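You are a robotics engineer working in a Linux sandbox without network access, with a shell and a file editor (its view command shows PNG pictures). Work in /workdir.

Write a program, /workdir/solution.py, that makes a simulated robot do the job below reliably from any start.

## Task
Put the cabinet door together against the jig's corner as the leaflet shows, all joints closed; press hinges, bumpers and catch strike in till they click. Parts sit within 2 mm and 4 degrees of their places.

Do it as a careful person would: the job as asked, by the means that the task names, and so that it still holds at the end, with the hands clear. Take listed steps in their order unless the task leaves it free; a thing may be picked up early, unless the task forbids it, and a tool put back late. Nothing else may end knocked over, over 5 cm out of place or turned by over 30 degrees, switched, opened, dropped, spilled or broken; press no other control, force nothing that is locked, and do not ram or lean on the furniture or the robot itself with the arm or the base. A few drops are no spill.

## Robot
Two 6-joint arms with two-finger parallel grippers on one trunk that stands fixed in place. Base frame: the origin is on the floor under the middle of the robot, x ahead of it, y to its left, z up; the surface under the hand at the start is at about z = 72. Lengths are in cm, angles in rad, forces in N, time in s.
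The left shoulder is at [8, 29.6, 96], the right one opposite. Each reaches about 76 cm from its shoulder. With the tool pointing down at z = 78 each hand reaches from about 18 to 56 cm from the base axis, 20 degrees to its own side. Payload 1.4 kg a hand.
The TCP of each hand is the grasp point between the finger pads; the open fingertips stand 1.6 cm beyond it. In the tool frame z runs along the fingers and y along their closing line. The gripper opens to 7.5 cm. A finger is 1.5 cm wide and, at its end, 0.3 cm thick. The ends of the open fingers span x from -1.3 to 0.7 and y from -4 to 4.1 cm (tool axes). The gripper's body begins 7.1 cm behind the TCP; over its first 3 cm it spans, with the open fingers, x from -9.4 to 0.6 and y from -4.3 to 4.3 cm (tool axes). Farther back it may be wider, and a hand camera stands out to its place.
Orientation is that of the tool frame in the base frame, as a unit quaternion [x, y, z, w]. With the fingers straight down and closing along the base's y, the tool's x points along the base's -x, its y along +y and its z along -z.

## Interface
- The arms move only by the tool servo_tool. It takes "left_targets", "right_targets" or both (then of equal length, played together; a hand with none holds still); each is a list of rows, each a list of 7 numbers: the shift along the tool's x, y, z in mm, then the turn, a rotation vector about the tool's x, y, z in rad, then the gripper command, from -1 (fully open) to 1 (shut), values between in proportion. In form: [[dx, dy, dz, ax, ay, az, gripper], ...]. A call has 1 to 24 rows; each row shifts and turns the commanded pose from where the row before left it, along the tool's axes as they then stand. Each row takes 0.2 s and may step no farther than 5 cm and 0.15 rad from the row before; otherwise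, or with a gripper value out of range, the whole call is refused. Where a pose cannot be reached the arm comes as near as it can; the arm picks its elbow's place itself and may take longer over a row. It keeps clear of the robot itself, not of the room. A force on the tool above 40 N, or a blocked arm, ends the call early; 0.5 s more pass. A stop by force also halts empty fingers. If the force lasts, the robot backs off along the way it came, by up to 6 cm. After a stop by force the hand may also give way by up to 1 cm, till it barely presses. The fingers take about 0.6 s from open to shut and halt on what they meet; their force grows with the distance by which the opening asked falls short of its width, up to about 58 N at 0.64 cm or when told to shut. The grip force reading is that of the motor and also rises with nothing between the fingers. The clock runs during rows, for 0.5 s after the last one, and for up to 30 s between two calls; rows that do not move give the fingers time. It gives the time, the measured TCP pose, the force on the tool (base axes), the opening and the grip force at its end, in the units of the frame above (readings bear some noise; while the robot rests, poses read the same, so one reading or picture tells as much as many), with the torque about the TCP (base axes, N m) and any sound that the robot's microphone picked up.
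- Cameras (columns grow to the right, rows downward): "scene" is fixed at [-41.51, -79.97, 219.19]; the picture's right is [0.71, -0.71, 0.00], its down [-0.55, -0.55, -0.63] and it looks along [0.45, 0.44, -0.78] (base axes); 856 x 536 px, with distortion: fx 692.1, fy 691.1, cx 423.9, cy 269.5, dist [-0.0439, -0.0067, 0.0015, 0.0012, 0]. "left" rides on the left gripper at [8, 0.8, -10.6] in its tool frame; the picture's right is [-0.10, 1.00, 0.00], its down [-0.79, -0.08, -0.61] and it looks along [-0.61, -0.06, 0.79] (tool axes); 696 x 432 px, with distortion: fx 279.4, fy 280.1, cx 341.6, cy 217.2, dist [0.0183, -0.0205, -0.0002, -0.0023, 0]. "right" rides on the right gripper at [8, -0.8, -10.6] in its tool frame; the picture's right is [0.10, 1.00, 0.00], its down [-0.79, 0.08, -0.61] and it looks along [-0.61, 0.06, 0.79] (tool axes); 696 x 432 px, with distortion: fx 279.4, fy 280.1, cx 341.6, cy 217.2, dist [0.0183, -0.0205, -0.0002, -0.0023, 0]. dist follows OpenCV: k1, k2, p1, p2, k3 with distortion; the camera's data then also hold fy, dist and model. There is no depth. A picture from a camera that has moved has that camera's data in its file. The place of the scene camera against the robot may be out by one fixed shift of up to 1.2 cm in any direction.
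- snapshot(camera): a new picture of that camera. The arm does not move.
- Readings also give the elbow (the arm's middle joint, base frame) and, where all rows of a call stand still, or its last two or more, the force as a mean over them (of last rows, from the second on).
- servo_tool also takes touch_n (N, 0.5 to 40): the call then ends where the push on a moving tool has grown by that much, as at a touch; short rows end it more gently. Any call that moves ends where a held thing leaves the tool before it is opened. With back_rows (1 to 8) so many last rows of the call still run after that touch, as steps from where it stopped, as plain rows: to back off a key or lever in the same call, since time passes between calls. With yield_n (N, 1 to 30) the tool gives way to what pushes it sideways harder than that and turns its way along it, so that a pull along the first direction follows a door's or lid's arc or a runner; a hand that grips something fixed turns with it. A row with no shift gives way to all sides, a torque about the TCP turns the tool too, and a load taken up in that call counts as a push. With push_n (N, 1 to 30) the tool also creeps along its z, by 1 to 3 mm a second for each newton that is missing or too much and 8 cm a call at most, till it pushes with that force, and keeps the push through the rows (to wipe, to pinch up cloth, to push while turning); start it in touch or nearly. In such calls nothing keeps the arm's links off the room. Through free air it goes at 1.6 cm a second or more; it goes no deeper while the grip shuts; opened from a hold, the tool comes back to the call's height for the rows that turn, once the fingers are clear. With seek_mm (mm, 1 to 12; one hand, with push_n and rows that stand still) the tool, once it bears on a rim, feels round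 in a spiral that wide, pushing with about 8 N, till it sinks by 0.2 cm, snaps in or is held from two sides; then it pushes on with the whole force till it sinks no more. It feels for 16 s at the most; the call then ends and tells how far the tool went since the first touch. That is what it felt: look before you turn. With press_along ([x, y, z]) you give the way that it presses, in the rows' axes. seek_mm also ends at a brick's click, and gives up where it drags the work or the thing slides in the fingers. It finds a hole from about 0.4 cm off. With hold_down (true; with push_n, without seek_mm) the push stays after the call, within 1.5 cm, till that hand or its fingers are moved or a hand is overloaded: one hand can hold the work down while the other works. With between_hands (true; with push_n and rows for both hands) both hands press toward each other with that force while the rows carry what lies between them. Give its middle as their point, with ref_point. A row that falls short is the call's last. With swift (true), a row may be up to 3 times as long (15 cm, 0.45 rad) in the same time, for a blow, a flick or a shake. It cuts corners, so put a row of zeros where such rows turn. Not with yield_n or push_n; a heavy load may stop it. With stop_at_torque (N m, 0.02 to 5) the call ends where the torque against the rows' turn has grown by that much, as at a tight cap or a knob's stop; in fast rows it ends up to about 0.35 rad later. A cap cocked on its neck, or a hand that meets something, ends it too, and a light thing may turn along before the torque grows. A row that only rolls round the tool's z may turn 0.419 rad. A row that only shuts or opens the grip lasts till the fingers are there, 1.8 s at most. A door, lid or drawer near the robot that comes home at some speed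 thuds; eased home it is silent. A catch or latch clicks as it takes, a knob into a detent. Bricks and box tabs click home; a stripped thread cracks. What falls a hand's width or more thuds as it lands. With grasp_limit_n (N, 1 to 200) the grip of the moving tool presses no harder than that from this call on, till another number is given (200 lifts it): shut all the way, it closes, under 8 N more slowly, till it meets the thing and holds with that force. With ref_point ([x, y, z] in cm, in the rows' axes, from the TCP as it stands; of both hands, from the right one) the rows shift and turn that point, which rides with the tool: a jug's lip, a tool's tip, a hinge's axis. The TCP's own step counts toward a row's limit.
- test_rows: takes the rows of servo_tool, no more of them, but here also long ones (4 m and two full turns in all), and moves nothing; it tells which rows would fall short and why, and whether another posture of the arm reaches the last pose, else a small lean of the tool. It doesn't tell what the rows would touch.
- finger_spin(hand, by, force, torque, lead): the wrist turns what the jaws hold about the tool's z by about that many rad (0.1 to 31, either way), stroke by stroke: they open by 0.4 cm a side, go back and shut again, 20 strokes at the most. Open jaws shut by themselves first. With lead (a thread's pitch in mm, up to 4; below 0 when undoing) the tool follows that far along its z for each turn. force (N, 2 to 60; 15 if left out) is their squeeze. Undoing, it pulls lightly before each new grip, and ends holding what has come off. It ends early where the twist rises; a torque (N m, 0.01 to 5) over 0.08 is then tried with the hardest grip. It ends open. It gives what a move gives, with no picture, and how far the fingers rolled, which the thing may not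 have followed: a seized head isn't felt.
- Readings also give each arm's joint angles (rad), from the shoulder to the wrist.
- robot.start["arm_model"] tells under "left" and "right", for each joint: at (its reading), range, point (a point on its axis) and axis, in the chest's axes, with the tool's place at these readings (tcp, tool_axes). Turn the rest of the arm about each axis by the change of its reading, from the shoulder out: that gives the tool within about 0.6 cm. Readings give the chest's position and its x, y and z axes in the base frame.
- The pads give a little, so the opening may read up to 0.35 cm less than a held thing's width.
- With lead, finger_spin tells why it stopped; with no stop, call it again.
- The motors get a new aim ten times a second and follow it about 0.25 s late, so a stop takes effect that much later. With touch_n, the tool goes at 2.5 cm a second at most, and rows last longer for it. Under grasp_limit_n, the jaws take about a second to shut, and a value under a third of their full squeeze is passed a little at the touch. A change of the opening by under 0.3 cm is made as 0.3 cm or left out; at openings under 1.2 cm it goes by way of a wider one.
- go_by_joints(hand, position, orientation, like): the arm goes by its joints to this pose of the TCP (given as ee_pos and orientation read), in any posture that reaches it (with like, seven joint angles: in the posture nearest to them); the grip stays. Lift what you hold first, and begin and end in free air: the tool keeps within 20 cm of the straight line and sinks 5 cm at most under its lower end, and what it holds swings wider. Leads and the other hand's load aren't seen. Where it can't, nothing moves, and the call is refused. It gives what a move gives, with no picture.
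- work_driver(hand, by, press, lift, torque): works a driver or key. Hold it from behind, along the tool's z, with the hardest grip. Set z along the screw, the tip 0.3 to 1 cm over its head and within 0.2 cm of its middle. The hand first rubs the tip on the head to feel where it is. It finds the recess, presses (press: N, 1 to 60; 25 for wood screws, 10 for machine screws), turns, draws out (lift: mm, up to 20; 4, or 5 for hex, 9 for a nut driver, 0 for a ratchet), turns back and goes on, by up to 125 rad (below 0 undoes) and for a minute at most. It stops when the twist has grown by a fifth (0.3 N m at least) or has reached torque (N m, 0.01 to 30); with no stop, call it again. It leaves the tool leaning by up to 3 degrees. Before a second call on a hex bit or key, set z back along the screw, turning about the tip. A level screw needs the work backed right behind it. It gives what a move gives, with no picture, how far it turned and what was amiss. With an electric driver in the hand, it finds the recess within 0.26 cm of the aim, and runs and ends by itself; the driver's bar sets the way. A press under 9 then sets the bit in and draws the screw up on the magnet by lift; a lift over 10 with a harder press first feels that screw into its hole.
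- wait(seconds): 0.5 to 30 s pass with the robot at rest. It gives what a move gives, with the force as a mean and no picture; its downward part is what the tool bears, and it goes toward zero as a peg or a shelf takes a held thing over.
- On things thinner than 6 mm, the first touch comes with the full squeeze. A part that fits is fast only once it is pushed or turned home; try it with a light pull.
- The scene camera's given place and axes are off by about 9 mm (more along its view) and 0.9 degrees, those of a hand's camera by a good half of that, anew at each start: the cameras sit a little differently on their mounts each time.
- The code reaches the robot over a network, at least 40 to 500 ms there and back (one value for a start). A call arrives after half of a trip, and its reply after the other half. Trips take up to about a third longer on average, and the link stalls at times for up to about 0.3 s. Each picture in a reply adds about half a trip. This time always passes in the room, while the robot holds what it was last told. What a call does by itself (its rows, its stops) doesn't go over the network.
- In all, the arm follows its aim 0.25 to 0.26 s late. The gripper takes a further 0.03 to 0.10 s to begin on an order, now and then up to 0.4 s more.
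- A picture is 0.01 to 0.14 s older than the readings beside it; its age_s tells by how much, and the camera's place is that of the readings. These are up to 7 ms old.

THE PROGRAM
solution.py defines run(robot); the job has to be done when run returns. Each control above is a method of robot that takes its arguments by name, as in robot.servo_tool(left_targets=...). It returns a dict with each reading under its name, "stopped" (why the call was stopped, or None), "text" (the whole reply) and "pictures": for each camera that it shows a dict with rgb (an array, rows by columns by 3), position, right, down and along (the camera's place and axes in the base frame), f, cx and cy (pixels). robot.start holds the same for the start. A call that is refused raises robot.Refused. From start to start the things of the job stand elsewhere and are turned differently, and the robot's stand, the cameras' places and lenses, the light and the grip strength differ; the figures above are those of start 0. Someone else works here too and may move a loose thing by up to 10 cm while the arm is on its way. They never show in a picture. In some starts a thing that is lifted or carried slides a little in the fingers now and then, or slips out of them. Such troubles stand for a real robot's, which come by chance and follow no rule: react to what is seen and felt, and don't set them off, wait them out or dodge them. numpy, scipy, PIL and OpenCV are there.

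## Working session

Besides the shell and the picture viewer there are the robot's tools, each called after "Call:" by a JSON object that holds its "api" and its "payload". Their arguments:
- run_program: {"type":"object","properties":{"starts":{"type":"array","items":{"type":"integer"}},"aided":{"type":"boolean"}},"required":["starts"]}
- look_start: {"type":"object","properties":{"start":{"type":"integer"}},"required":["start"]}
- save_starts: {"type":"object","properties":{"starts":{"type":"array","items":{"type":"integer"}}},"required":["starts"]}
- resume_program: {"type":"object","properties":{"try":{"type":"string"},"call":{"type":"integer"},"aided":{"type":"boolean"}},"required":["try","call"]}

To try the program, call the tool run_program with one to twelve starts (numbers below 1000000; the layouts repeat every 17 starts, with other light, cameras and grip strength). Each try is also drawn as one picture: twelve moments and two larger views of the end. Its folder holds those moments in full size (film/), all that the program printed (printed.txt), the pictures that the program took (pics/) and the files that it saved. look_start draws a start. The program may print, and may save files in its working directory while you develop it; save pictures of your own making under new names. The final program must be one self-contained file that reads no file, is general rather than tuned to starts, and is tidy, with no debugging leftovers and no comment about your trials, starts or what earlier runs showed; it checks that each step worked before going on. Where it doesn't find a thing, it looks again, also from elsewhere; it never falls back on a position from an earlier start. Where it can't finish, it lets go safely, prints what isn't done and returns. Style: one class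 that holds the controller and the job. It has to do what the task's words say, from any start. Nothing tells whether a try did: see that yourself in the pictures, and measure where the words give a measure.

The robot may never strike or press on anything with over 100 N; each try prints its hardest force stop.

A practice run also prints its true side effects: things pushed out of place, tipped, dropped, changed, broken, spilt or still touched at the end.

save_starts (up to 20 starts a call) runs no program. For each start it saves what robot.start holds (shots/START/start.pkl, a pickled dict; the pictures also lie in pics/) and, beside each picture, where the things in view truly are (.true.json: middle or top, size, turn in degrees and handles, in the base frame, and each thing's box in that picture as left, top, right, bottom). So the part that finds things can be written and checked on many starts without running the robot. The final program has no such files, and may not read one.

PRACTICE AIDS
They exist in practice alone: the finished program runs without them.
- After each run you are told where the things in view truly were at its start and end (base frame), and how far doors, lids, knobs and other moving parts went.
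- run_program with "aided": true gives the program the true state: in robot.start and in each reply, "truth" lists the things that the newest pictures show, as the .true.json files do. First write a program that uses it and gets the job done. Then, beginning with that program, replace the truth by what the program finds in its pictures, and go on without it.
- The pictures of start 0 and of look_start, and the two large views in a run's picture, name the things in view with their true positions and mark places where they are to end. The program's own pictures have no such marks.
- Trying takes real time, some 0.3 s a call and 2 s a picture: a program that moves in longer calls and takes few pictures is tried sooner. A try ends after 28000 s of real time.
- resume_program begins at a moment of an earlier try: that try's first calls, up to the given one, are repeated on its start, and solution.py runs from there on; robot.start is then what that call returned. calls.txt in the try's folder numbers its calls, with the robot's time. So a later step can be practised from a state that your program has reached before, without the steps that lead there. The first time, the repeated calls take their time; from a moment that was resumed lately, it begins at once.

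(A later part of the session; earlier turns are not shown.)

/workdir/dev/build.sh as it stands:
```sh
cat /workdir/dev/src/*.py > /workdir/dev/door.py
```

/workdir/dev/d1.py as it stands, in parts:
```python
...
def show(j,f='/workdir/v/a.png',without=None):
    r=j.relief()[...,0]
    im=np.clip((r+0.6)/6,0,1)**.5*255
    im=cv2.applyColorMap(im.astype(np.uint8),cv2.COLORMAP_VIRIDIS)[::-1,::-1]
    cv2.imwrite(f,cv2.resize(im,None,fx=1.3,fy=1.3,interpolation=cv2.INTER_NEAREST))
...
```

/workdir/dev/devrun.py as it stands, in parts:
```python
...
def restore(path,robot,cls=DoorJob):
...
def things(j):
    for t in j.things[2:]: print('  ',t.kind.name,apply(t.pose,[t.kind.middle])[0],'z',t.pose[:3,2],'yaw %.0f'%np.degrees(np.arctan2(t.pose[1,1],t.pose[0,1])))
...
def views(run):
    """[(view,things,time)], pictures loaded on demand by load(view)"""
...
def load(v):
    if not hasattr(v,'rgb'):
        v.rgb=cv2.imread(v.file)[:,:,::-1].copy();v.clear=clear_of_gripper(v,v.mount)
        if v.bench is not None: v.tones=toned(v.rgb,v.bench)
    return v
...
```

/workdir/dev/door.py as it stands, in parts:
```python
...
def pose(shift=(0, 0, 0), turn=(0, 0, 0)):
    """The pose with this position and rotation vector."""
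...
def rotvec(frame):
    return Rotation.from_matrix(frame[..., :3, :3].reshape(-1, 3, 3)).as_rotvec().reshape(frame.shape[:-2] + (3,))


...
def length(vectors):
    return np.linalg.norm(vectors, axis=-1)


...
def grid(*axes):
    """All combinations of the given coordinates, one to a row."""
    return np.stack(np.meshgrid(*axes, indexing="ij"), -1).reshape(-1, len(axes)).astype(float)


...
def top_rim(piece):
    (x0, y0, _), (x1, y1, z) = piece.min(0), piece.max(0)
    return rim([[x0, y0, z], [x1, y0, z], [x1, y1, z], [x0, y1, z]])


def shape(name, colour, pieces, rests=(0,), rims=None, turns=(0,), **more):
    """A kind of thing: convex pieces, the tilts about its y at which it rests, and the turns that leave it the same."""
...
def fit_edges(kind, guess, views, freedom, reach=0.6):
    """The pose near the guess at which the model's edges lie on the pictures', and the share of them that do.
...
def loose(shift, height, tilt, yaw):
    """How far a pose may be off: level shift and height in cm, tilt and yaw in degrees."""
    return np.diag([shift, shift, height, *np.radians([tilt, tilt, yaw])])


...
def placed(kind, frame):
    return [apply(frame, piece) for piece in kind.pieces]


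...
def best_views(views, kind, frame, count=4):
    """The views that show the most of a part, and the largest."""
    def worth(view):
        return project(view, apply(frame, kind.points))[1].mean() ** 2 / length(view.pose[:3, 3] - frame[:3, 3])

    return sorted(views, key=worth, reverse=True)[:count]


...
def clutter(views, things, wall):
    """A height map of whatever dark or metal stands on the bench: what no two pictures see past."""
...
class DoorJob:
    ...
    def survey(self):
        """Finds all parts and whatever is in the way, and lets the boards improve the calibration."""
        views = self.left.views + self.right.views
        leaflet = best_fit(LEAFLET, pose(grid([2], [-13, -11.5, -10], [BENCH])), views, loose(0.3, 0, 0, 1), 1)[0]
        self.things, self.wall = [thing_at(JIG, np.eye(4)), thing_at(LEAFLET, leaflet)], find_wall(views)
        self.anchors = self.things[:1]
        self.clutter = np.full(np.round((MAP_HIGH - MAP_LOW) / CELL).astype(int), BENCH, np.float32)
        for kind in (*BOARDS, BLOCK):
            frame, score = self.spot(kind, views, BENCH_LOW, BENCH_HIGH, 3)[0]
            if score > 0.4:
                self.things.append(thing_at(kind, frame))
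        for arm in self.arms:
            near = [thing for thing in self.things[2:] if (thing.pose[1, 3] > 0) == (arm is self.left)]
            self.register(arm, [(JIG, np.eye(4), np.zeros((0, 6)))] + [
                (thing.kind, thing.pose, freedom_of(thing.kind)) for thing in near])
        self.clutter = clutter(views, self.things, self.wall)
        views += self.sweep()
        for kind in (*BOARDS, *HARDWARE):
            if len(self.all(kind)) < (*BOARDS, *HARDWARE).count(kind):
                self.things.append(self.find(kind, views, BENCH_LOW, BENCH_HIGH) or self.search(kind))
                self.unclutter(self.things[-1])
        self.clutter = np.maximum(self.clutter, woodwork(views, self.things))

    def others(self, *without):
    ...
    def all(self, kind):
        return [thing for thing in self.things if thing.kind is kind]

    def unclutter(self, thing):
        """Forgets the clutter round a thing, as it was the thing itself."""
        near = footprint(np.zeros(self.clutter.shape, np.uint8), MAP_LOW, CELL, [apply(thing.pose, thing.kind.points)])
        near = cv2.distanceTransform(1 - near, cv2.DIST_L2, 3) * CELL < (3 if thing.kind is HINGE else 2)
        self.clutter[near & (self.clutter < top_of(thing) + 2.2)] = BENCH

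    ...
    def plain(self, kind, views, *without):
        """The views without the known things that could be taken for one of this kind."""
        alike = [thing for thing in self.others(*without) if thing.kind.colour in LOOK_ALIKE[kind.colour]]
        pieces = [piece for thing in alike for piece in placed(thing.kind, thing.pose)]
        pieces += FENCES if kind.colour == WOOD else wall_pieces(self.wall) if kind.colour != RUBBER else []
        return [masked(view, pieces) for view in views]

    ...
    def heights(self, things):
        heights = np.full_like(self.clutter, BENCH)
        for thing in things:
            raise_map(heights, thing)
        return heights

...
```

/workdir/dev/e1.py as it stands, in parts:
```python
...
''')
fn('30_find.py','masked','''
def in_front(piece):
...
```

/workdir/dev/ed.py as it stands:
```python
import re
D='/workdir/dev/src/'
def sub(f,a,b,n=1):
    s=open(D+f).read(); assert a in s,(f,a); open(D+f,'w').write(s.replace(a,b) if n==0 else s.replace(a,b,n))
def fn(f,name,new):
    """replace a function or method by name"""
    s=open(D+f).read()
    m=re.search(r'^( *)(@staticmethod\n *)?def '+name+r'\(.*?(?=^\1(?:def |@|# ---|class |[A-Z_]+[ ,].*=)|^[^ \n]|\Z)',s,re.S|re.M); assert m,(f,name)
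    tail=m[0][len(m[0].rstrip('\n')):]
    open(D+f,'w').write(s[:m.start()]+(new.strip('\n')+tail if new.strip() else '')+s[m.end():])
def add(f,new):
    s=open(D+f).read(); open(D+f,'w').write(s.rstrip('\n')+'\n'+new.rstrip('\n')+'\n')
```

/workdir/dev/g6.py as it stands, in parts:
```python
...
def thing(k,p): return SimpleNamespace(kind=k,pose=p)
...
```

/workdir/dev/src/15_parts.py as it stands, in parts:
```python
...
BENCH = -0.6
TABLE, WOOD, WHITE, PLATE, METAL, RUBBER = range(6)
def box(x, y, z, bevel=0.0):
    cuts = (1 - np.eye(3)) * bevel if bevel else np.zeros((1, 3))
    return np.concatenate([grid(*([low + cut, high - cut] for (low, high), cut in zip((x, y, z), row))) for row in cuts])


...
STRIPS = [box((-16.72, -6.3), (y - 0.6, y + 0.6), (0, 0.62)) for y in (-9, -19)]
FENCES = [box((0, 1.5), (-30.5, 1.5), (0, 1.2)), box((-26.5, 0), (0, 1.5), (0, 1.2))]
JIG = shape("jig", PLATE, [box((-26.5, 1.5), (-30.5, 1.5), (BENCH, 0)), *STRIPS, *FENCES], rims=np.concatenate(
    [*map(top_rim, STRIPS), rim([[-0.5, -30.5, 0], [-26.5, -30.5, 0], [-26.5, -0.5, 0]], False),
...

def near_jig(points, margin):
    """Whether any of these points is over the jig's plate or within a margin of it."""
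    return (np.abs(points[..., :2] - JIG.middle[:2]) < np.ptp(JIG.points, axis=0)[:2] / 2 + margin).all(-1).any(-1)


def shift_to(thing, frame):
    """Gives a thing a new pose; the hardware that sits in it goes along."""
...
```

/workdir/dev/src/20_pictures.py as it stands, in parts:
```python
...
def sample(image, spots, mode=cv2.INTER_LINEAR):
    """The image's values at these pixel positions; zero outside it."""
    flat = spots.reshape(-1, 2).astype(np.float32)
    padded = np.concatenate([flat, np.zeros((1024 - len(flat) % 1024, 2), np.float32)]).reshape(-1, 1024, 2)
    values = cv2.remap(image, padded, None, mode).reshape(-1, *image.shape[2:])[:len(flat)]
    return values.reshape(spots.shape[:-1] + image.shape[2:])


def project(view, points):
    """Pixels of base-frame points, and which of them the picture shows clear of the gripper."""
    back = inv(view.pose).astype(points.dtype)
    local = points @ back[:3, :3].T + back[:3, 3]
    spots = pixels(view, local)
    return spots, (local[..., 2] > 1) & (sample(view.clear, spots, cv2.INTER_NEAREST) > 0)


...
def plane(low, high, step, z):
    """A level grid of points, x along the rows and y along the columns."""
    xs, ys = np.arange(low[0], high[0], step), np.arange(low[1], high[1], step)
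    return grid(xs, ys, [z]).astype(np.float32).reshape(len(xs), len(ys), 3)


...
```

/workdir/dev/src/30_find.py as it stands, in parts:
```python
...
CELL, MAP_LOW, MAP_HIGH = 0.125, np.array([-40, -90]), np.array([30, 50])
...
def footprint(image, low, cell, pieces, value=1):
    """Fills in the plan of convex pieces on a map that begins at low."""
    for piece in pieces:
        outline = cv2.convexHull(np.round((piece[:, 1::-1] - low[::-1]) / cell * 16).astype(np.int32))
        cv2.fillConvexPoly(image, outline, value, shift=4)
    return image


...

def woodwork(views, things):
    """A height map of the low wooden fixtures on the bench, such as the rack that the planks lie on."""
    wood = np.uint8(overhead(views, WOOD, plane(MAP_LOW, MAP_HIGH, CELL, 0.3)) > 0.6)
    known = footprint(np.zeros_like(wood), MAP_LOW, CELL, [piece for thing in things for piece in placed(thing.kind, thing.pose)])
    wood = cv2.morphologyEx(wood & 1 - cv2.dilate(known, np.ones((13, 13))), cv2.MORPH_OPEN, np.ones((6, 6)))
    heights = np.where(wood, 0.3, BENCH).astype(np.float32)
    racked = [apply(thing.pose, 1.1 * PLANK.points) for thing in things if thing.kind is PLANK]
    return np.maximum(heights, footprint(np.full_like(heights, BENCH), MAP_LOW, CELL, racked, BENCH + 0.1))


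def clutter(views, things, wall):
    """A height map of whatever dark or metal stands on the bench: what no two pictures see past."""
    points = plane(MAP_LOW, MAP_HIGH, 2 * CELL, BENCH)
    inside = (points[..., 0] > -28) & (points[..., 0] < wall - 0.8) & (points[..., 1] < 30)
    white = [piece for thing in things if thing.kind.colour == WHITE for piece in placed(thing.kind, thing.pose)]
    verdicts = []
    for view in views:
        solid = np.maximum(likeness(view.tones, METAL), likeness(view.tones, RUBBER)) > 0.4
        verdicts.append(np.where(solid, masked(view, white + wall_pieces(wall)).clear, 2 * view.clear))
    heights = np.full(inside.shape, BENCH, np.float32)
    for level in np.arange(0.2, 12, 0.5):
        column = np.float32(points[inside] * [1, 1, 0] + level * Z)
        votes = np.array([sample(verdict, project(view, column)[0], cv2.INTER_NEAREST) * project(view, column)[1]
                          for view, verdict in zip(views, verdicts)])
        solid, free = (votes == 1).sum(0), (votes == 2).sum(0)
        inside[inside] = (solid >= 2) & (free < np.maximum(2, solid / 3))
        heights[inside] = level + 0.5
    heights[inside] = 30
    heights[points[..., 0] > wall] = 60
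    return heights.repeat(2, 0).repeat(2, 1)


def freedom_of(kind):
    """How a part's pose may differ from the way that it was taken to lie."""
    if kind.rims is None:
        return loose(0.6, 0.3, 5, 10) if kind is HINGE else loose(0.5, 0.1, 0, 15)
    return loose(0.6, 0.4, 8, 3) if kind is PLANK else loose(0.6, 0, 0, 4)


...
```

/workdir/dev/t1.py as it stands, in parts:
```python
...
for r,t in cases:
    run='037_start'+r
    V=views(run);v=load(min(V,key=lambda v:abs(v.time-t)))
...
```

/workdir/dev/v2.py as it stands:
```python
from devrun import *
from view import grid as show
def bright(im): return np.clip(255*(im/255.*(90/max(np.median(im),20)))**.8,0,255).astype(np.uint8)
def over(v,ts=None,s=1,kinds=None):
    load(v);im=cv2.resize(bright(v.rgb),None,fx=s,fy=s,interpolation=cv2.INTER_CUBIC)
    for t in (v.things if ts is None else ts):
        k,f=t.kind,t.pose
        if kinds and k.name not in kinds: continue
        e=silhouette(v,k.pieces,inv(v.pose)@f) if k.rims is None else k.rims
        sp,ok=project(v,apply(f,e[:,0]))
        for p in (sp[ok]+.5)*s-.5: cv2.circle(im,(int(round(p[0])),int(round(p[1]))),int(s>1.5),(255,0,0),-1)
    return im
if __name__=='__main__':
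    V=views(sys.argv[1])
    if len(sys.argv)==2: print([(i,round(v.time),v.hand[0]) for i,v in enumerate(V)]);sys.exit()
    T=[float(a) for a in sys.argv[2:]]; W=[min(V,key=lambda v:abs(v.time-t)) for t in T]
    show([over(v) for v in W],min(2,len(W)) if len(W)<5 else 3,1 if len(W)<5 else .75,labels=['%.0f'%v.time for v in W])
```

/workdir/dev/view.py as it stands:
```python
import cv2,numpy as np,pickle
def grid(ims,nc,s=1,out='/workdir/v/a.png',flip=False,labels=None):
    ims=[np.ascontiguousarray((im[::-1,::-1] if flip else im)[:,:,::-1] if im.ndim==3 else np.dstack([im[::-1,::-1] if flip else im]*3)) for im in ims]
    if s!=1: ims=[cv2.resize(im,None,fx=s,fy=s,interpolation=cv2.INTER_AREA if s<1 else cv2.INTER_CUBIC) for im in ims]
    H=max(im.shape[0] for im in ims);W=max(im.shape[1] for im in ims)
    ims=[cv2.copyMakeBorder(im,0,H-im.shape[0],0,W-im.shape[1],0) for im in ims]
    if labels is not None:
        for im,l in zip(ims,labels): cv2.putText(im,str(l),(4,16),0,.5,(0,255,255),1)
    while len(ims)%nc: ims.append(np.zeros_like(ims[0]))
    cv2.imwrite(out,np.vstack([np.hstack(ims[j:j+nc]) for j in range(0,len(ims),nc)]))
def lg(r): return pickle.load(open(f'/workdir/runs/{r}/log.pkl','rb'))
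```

View /workdir/v/a.png

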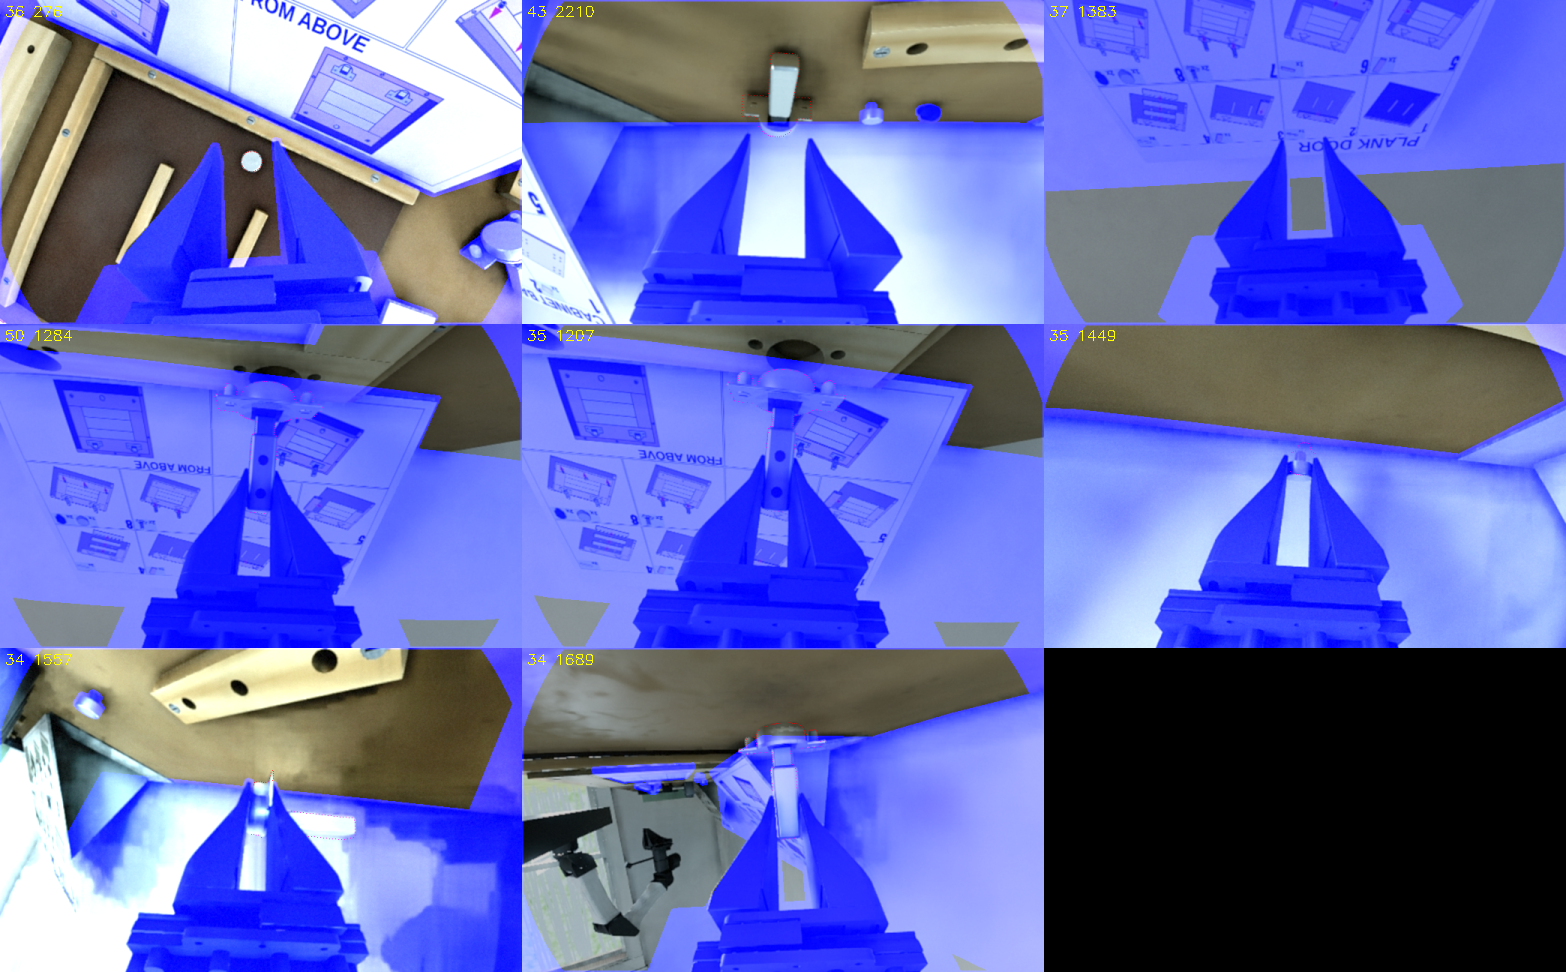

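```bash
cd /workdir/dev; cat > t2.py <<'EOF'
from v2 import *
ims=[]
for r in ('35','36','43'):
    run='037_start'+r
    V=[v for v in views(run) if v.bench is not None and v.hand=='right']
    j=restore(f'/workdir/runs/{run}/ck_b7.pkl',None)
    tb=j.reply['time']
    pts=plane([-32,-68],[2,-26],0.05,0.3)
    # best single view after planks were taken
    def worth(v):
        return project(v,np.float32(grid([-24,-16,-8],[-54,-44,-33],[0.3])))[1].mean()*(not any(t.kind is PLANK and not t.home and t.pose[1,3]<-30 for t in v.things))*2+project(v,np.float32(grid([-24,-16,-8],[-54,-44,-33],[0.3])))[1].mean()-length(v.pose[:3,3]-[-16,-43,15])/60
    W=sorted((load(v) for v in V[::1]),key=worth)[-1:]
    for v in W:
        sp,ok=project(v,pts);im=sample(bright(v.rgb),sp)*ok[...,None].astype(np.uint8)
        im=np.ascontiguousarray(im)
        for x in range(-32,2,2): cv2.line(im,(0,int((x+32)*20)),(12,int((x+32)*20)),(255,255,0),1);cv2.putText(im,str(x),(14,int((x+32)*20)+4),0,.4,(255,255,0),1)
        for y in range(-68,-26,2): cv2.line(im,(int((y+68)*20),0),(int((y+68)*20),12),(255,255,0),1);cv2.putText(im,str(y),(int((y+68)*20)-14,24),0,.4,(255,255,0),1)
        ims.append(im);print(r,v.time,v.pose[:3,3])
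    for v in V:
        for k in('rgb','tones','clear'): v.__dict__.pop(k,None)
show(ims,2,1)
EOF
python3 t2.py; grep -i -A3 '"rack\|rack' /workdir/shots/1/pics/000_scene.true.json | head -20
```

```text
35 1339.1 [  2.79 -44.14  17.72]
36 2103.0 [-26.07  -8.73  22.97]
43 1457.6 [  8.14 -64.6   21.71]
```

View /workdir/v/a.png

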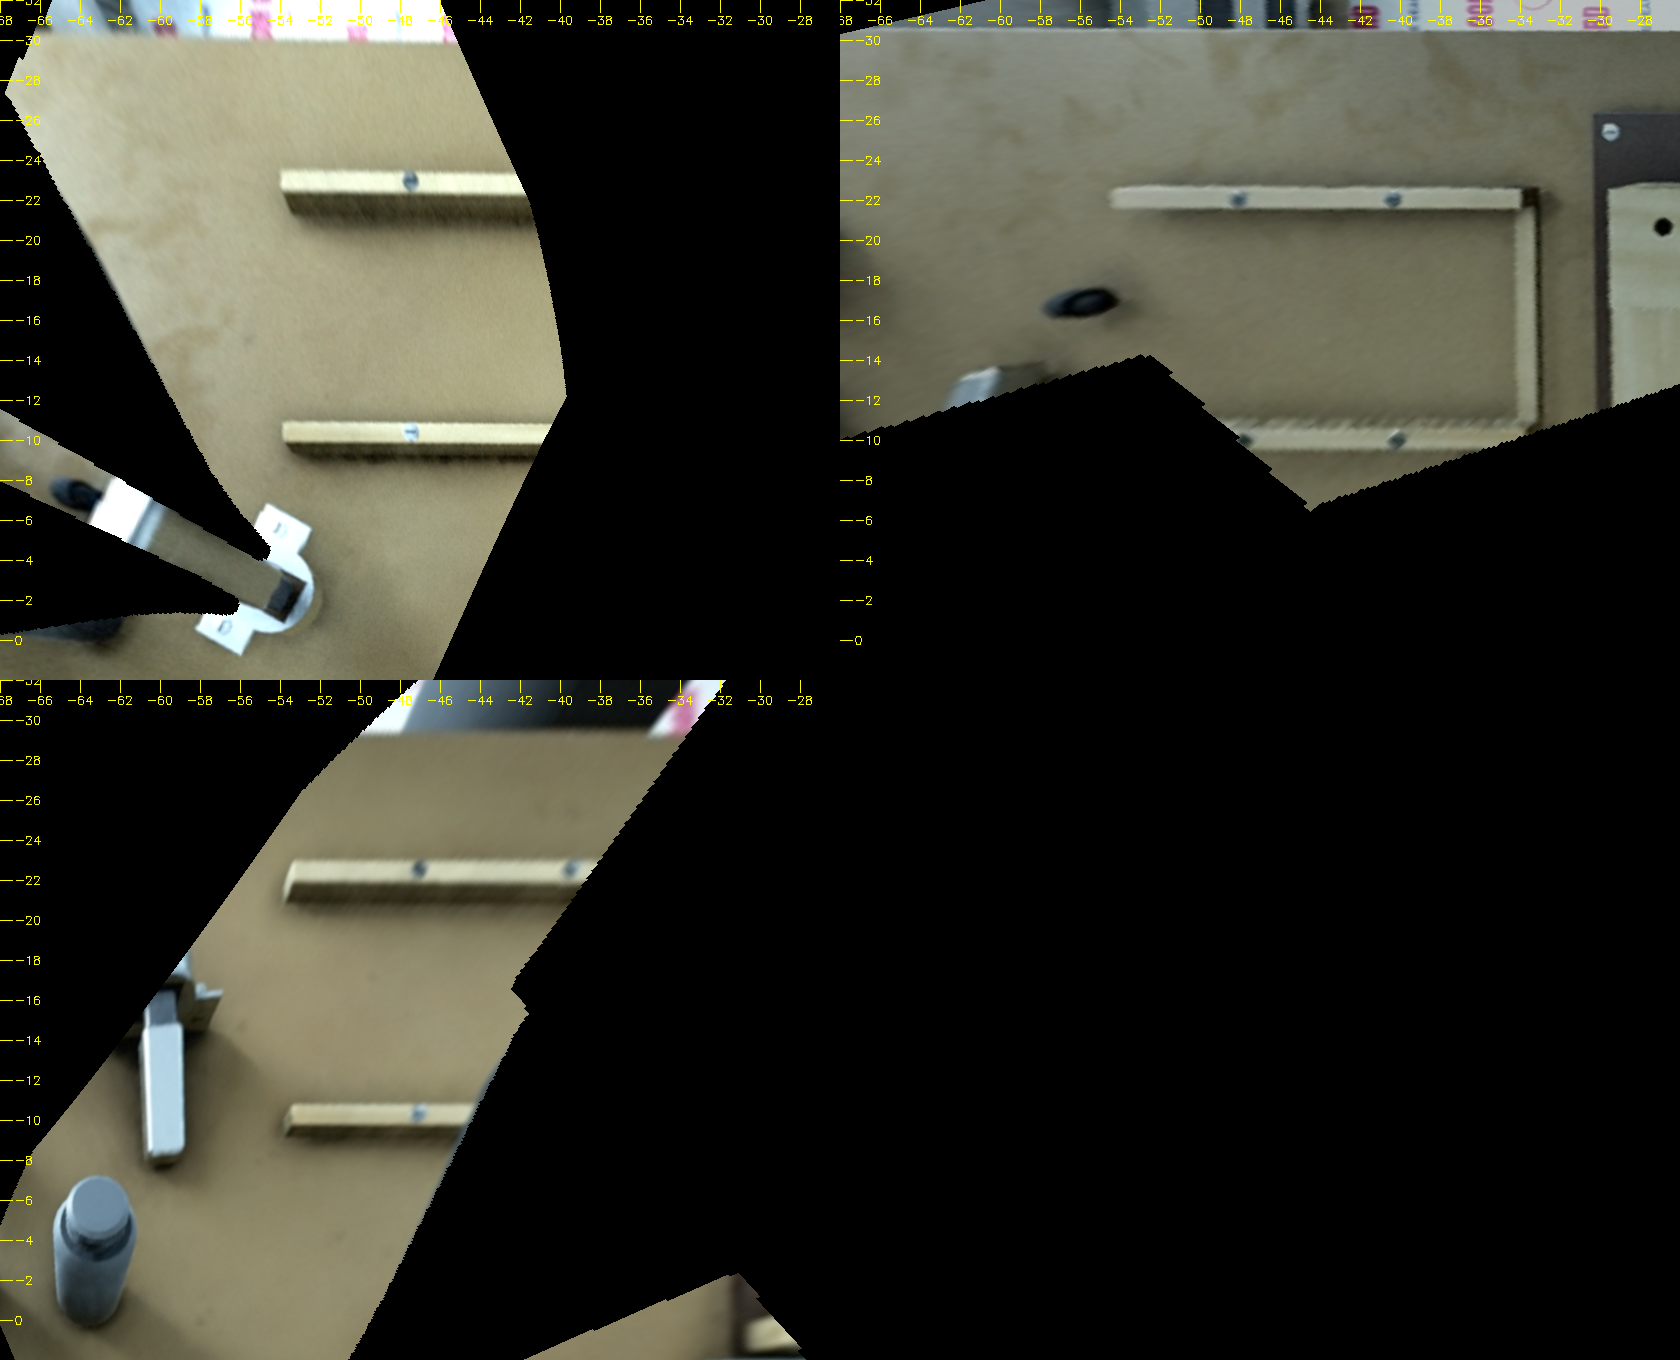

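```bash
cd /workdir/dev; cat > t3.py <<'EOF'
from v2 import *
BARS=[box((x-.5,x+.5),(-10,10.),(-1,0)) for x in (-6,6)]+[box((-6.5,6.5),(9.4,10.4),(-1,0))]
RACK=shape('rack',WOOD,BARS,rims=np.concatenate([top_rim(b) for b in BARS[:2]]))
CROSS=shape('cross',WOOD,BARS,rims=rim([[5,10.4,0],[-5,10.4,0]],False))
for r in ('34','35','36','37','43','50'):
    run='037_start'+r
    V=[v for v in views(run) if v.bench is not None]
    V=[v for v in V if not any(t.kind is PLANK and not t.home and t.pose[1,3]<-30 for t in v.things) and len(v.things)>5]
    g=pose([-16,-43.5,0.6])
    for v in V: v.clear=np.ones((432,696),np.uint8)
    W=[load(v) for v in best_views(V,RACK,g,10)]
    f,s=fit_edges(RACK,g,W,loose(.6,.6,0,2),.8)
    print(r,f[:3,3],np.degrees(rotvec(f)),round(s,2),'cross',fit_edges(CROSS,f,W,np.diag([0,.6,0,0,0,0]),.8)[0][:3,3])
    j=restore(f'/workdir/runs/{run}/ck_cal.pkl',None)
    print('   planks',[ (t.pose[:3,3].round(2).tolist(),t.pose[:3,2].round(2).tolist()) for t in j.all(PLANK)])
EOF
python3 t3.py; python3 - <<'EOF'
import json
for s in (0,1,2,5):
    d=json.load(open(f'/workdir/shots/{s}/pics/000_scene.true.json'))
    d=d['things'] if isinstance(d,dict) and 'things' in d else d
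    for t in d:
        print(s,{k:v for k,v in t.items() if k!='box'}) if 'plank' in str(t.get('name')) or 'jig' in str(t.get('name')) or 'rack' in str(t.get('name')) else 0
EOF
```

```text
34 [-16.26 -43.67   0.43] [0.   0.   0.03] 0.81 cross [-16.26 -43.85   0.43]
   planks [([-15.01, -51.2, 0.62], [0.0, 0.0, 1.0]), ([-16.26, -43.41, 0.59], [-0.0, -0.02, 1.0]), ([-18.11, -36.69, 0.73], [0.0, -0.02, 1.0])]
35 [-16.23 -43.66   0.58] [0.  0.  0.2] 0.69 cross [-16.23 -44.05   0.58]
   planks [([-16.23, -36.18, 0.78], [0.02, -0.01, 1.0]), ([-16.25, -43.66, 0.8], [0.02, -0.01, 1.0]), ([-19.13, -55.09, 0.25], [0.01, -0.15, 0.99])]
36 [-16.17 -43.67   0.47] [ 0.    0.   -0.15] 0.86 cross [-16.17 -44.07   0.47]
   planks [([-18.42, -43.57, 0.79], [0.01, -0.01, 1.0]), ([-15.43, -50.49, 0.77], [0.02, -0.01, 1.0]), ([-17.83, -35.69, 0.75], [0.02, -0.01, 1.0])]
37 [-16.2  -43.62   0.57] [ 0.    0.   -0.28] 0.57 cross [-16.2  -43.98   0.57]
   planks [([-9.45, -36.27, 0.63], [0.09, -0.02, 1.0]), ([-17.74, -50.76, 0.87], [0.01, -0.01, 1.0]), ([-14.14, -43.49, 0.78], [0.01, -0.01, 1.0])]
43 [-16.24 -43.76   0.43] [0.   0.   0.12] 0.8 cross [-16.24 -43.81   0.43]
   planks [([-15.35, -50.41, 0.59], [0.0, -0.01, 1.0]), ([-13.99, -43.44, 0.55], [0.0, -0.02, 1.0]), ([-17.32, -35.95, 0.65], [0.01, -0.03, 1.0])]
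50 [-16.19 -43.62   0.7 ] [ 0.   0.  -0.1] 0.66 cross [-16.19 -43.51   0.7 ]
   planks [([-16.57, -45.09, 0.8], [0.02, -0.01, 1.0]), ([-16.82, -36.45, 0.67], [0.01, -0.02, 1.0]), ([-18.98, -54.06, 0.53], [0.03, -0.19, 0.98])]
0 {'name': 'door plank', 'centre': [28.6, -12.9, 73.2], 'size': [19.4, 4.4, 0.6], 'yaw': -4.0, 'tilt': 0, 'foot_top_z': [72.9, 73.5]}
0 {'name': 'door plank', 'centre': [30.5, -19.7, 73.2], 'size': [19.4, 4.4, 0.6], 'yaw': 0.0, 'tilt': 0, 'foot_top_z': [72.9, 73.5]}
0 {'name': 'door plank', 'centre': [31.7, -27.5, 73.2], 'size': [19.4, 4.4, 0.6], 'yaw': 4.0, 'tilt': 0, 'foot_top_z': [72.9, 73.5]}
1 {'name': 'door plank', 'centre': [40.5, -17.2, 73.2], 'size': [19.4, 4.4, 0.6], 'yaw': 0.0, 'tilt': 0, 'foot_top_z': [72.9, 73.5]}
1 {'name': 'door plank', 'centre': [40.5, -24.7, 73.2], 'size': [19.4, 4.4, 0.6], 'yaw': 0.0, 'tilt': 0, 'foot_top_z': [72.9, 73.5]}
1 {'name': 'door plank', 'centre': [37.6, -36.2, 72.8], 'size': [19.4, 4.4, 0.6], 'yaw': -1.0, 'tilt': 15, 'foot_top_z': [72.0, 73.7]}
2 {'name': 'door plank', 'centre': [38.8, -16.7, 73.2], 'size': [19.4, 4.4, 0.6], 'yaw': 6.0, 'tilt': 0, 'foot_top_z': [72.9, 73.5]}
2 {'name': 'door plank', 'centre': [38.3, -24.7, 73.2], 'size': [19.4, 4.4, 0.6], 'yaw': -2.0, 'tilt': 0, 'foot_top_z': [72.9, 73.5]}
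2 {'name': 'door plank', 'centre': [41.3, -31.6, 73.2], 'size': [19.4, 4.4, 0.6], 'yaw': 0.0, 'tilt': 0, 'foot_top_z': [72.9, 73.5]}
5 {'name': 'door plank', 'centre': [29.8, -7.5, 73.2], 'size': [19.4, 4.4, 0.6], 'yaw': 4.0, 'tilt': 0, 'foot_top_z': [72.9, 73.5]}
5 {'name': 'door plank', 'centre': [31.9, -15.3, 73.2], 'size': [19.4, 4.4, 0.6], 'yaw': -4.0, 'tilt': 0, 'foot_top_z': [72.9, 73.5]}
5 {'name': 'door plank', 'centre': [32.9, -24.9, 73.2], 'size': [19.4, 4.4, 0.6], 'yaw': 2.0, 'tilt': 22, 'foot_top_z': [71.9, 74.4]}
```

```bash
cd /workdir/dev; cat > t4.py <<'EOF'
from v2 import *
ims=[];labs=[]
for r in ('34','35','36','37','39','43','45','50'):
    j=restore(f'/workdir/runs/037_start{r}/ck_cal.pkl',None)
    vs=j.left.views+j.right.views
    c=clutter(vs,[t for t in j.things if t.kind.rims is not None],j.wall)
    j.clutter=c
    for t in j.things:
        if t.kind.rims is None: j.unclutter(t)
    im=cv2.applyColorMap((np.clip((c+0.6)/8,0,1)**.5*255).astype(np.uint8),cv2.COLORMAP_VIRIDIS)[...,::-1].copy()
    for t in j.things:
        for p in placed(t.kind,t.pose):
            cv2.polylines(im,[cv2.convexHull(np.round((p[:,1::-1]-MAP_LOW[::-1])/CELL).astype(np.int32))],True,(255,255,255),1)
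    ims.append(im[::-1,::-1][30:500,120:1000].copy());labs.append(r)
show(ims,2,.9,labels=labs)
EOF
python3 t4.py
```

```text
(no output)
```

View /workdir/v/a.png

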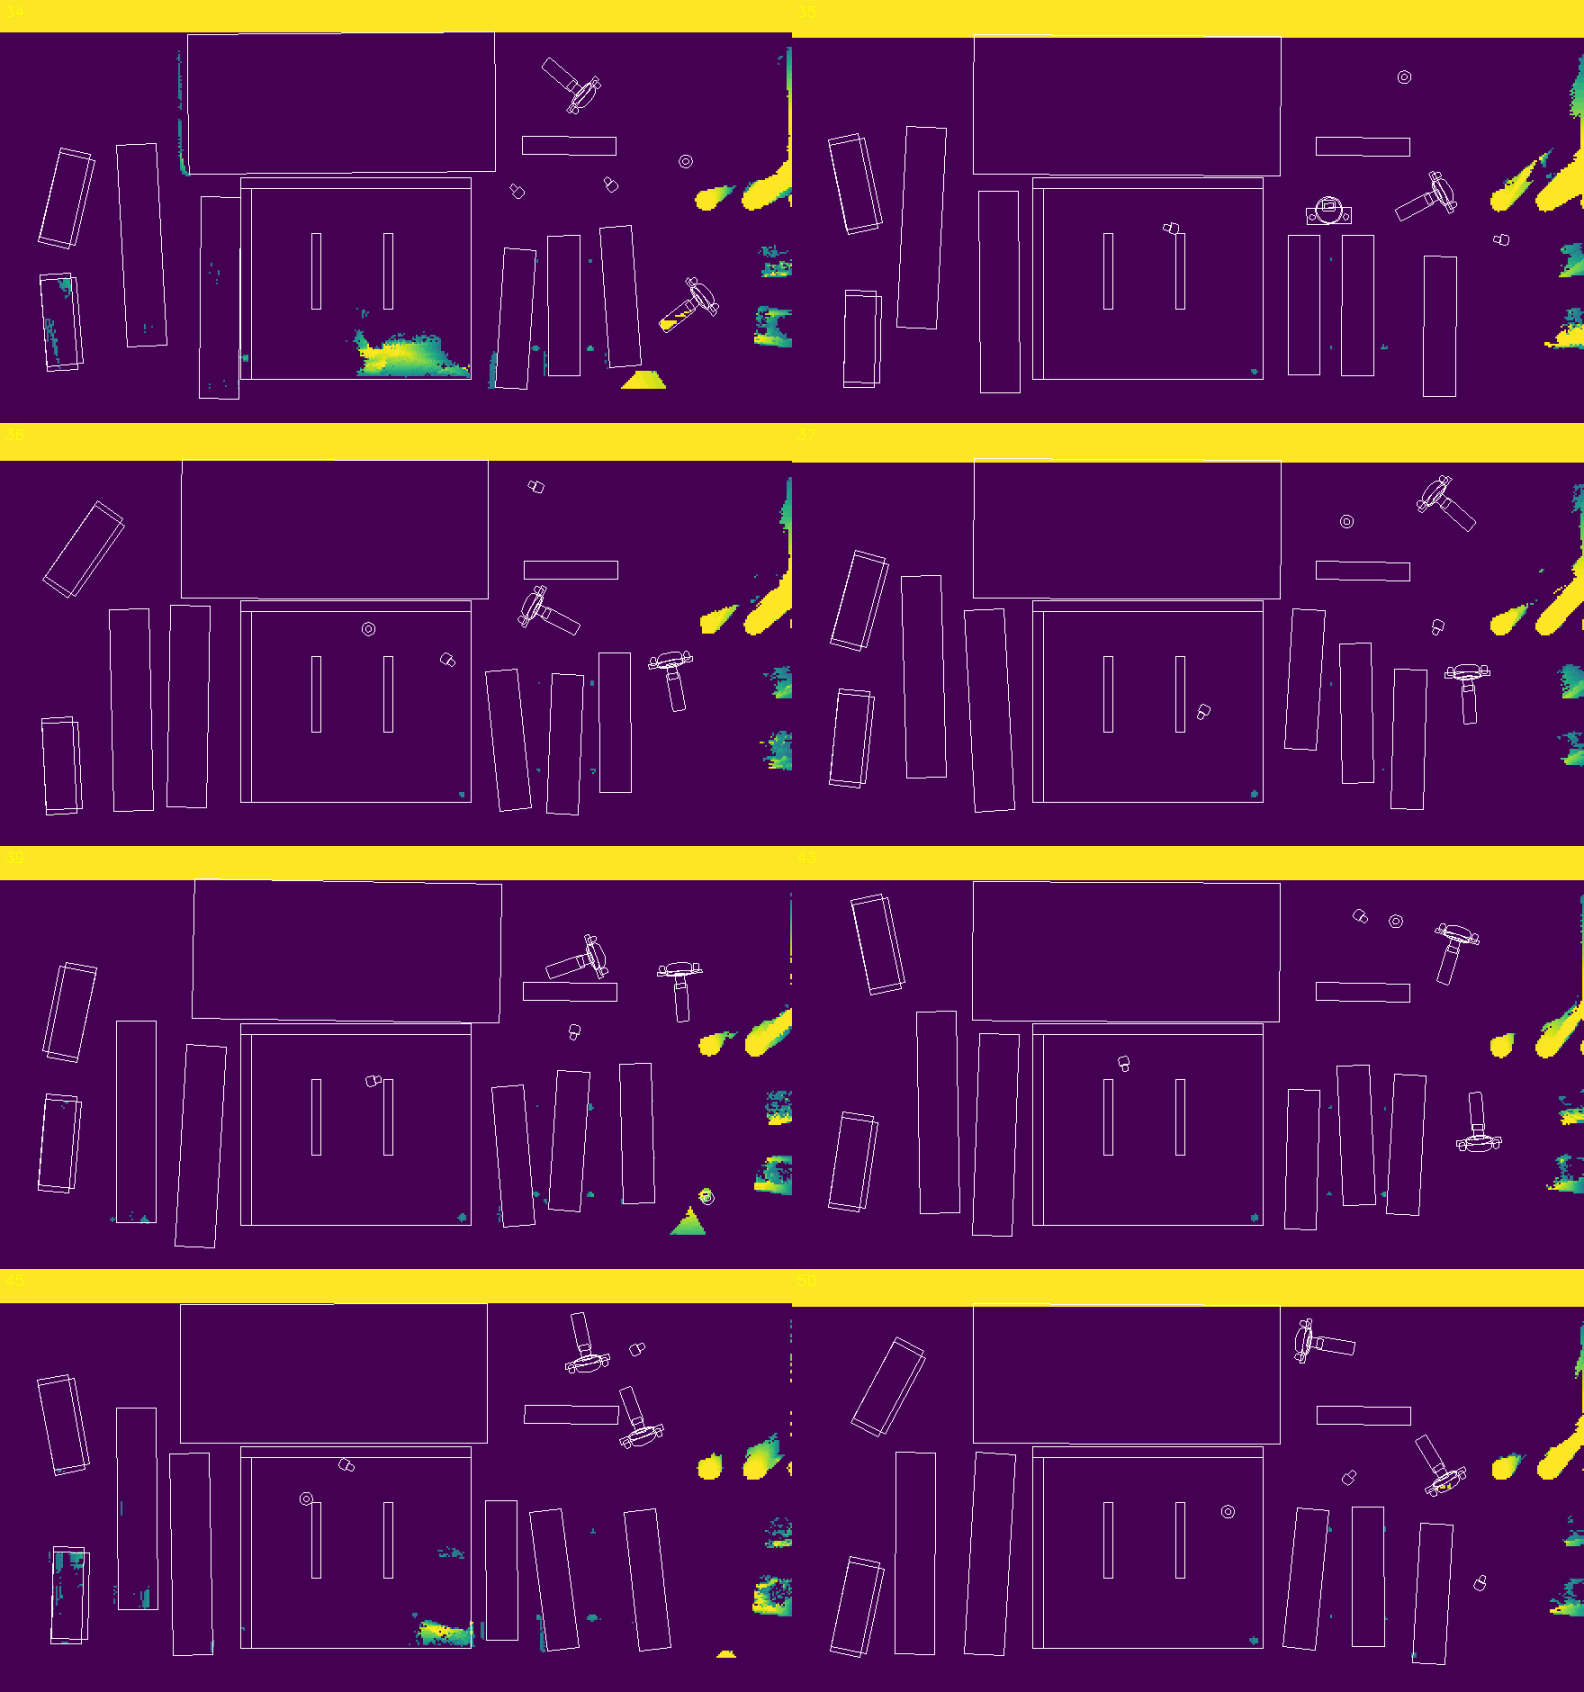

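```bash
cd /workdir/dev; cat > e2.py <<'EOF'
from ed import *
sub('15_parts.py','''JIG = shape("jig", PLATE, [box((-26.5, 1.5), (-30.5, 1.5), (BENCH, 0)), *STRIPS, *FENCES], rims=''','''RACK = [box((x - 0.5, x + 0.5), (-53.7, -33.5), (BENCH, 0.3)) for x in (-10.2, -22.2)] + [box((-22, -10), (-34.5, -33.5), (BENCH, 0.3))]
JIG = shape("jig", PLATE, [box((-26.5, 1.5), (-30.5, 1.5), (BENCH, 0)), *STRIPS, *FENCES, *RACK], rims=''')
fn('15_parts.py','near_jig','''
def near_jig(points, margin):
    """Whether any of these points is over the jig's plate or within a margin of it."""
    plate = JIG.pieces[0][:, :2]
    return (np.abs(points[..., :2] - plate.mean(0)) < np.ptp(plate, axis=0) / 2 + margin).all(-1).any(-1)
''')
fn('30_find.py','woodwork','')
sub('30_find.py','''    heights[inside] = 30
    heights[points[..., 0] > wall] = 60
    return heights.repeat(2, 0).repeat(2, 1)
''','''    heights[inside] = 30
    # Low specks, and blobs that lie mostly on known things, are screws, glare or those things themselves.
    known = footprint(np.zeros(inside.shape, np.uint8), MAP_LOW, 2 * CELL,
                      [piece for thing in things for piece in placed(thing.kind, thing.pose)])
    blobs, count = ndimage.label(ndimage.binary_dilation(heights > BENCH, iterations=2))
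    labels = np.arange(count + 1)
    false = (ndimage.mean(cv2.dilate(known, np.ones((13, 13))), blobs, labels) > 0.5) | (ndimage.maximum(heights, blobs, labels) < 2)
    heights[false[blobs]] = BENCH
    heights[points[..., 0] > wall] = 60
    return heights.repeat(2, 0).repeat(2, 1)
''')
sub('50_class.py','''                self.unclutter(self.things[-1])
        self.clutter = np.maximum(self.clutter, woodwork(views, self.things))
''','''        self.clutter = clutter(views, self.things, self.wall)
''')
fn('50_class.py','unclutter','')
sub('50_class.py','FENCES if kind.colour == WOOD','FENCES + RACK if kind.colour == WOOD')
EOF
python3 e2.py; sh build.sh
cat > t4.py <<'EOF'
from v2 import *
ims=[];labs=[]
for r in ('34','35','36','37','39','43','45','50'):
    j=restore(f'/workdir/runs/037_start{r}/ck_cal.pkl',None)
    vs=j.left.views+j.right.views+[load(v) for v in views('037_start'+r) if v.bench is not None][:7]
    c=clutter(vs,j.things,j.wall)
    im=cv2.applyColorMap((np.clip((c+0.6)/14,0,1)**.5*255).astype(np.uint8),cv2.COLORMAP_VIRIDIS)[...,::-1].copy()
    for t in j.things:
        for p in placed(t.kind,t.pose):
            cv2.polylines(im,[cv2.convexHull(np.round((p[:,1::-1]-MAP_LOW[::-1])/CELL).astype(np.int32))],True,(255,255,255),1)
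    ims.append(im[::-1,::-1][30:500,120:1100].copy());labs.append(r)
show(ims,2,.8,labels=labs)
EOF
python3 t4.py
```

```text
Traceback (most recent call last):
  File "/workdir/dev/e2.py", line 25, in <module>
    sub('50_class.py','''                self.unclutter(self.things[-1])
    ~~~^^^^^^^^^^^^^^^^^^^^^^^^^^^^^^^^^^^^^^^^^^^^^^^^^^^^^^^^^^^^^^^^^
  File "/workdir/dev/ed.py", line 4, in sub
    s=open(D+f).read(); assert a in s,(f,a); open(D+f,'w').write(s.replace(a,b) if n==0 else s.replace(a,b,n))
                               ^^^^^^
AssertionError: ('50_class.py', '                self.unclutter(self.things[-1])\n        self.clutter = np.maximum(self.clutter, woodwork(views, self.things))\n')
```

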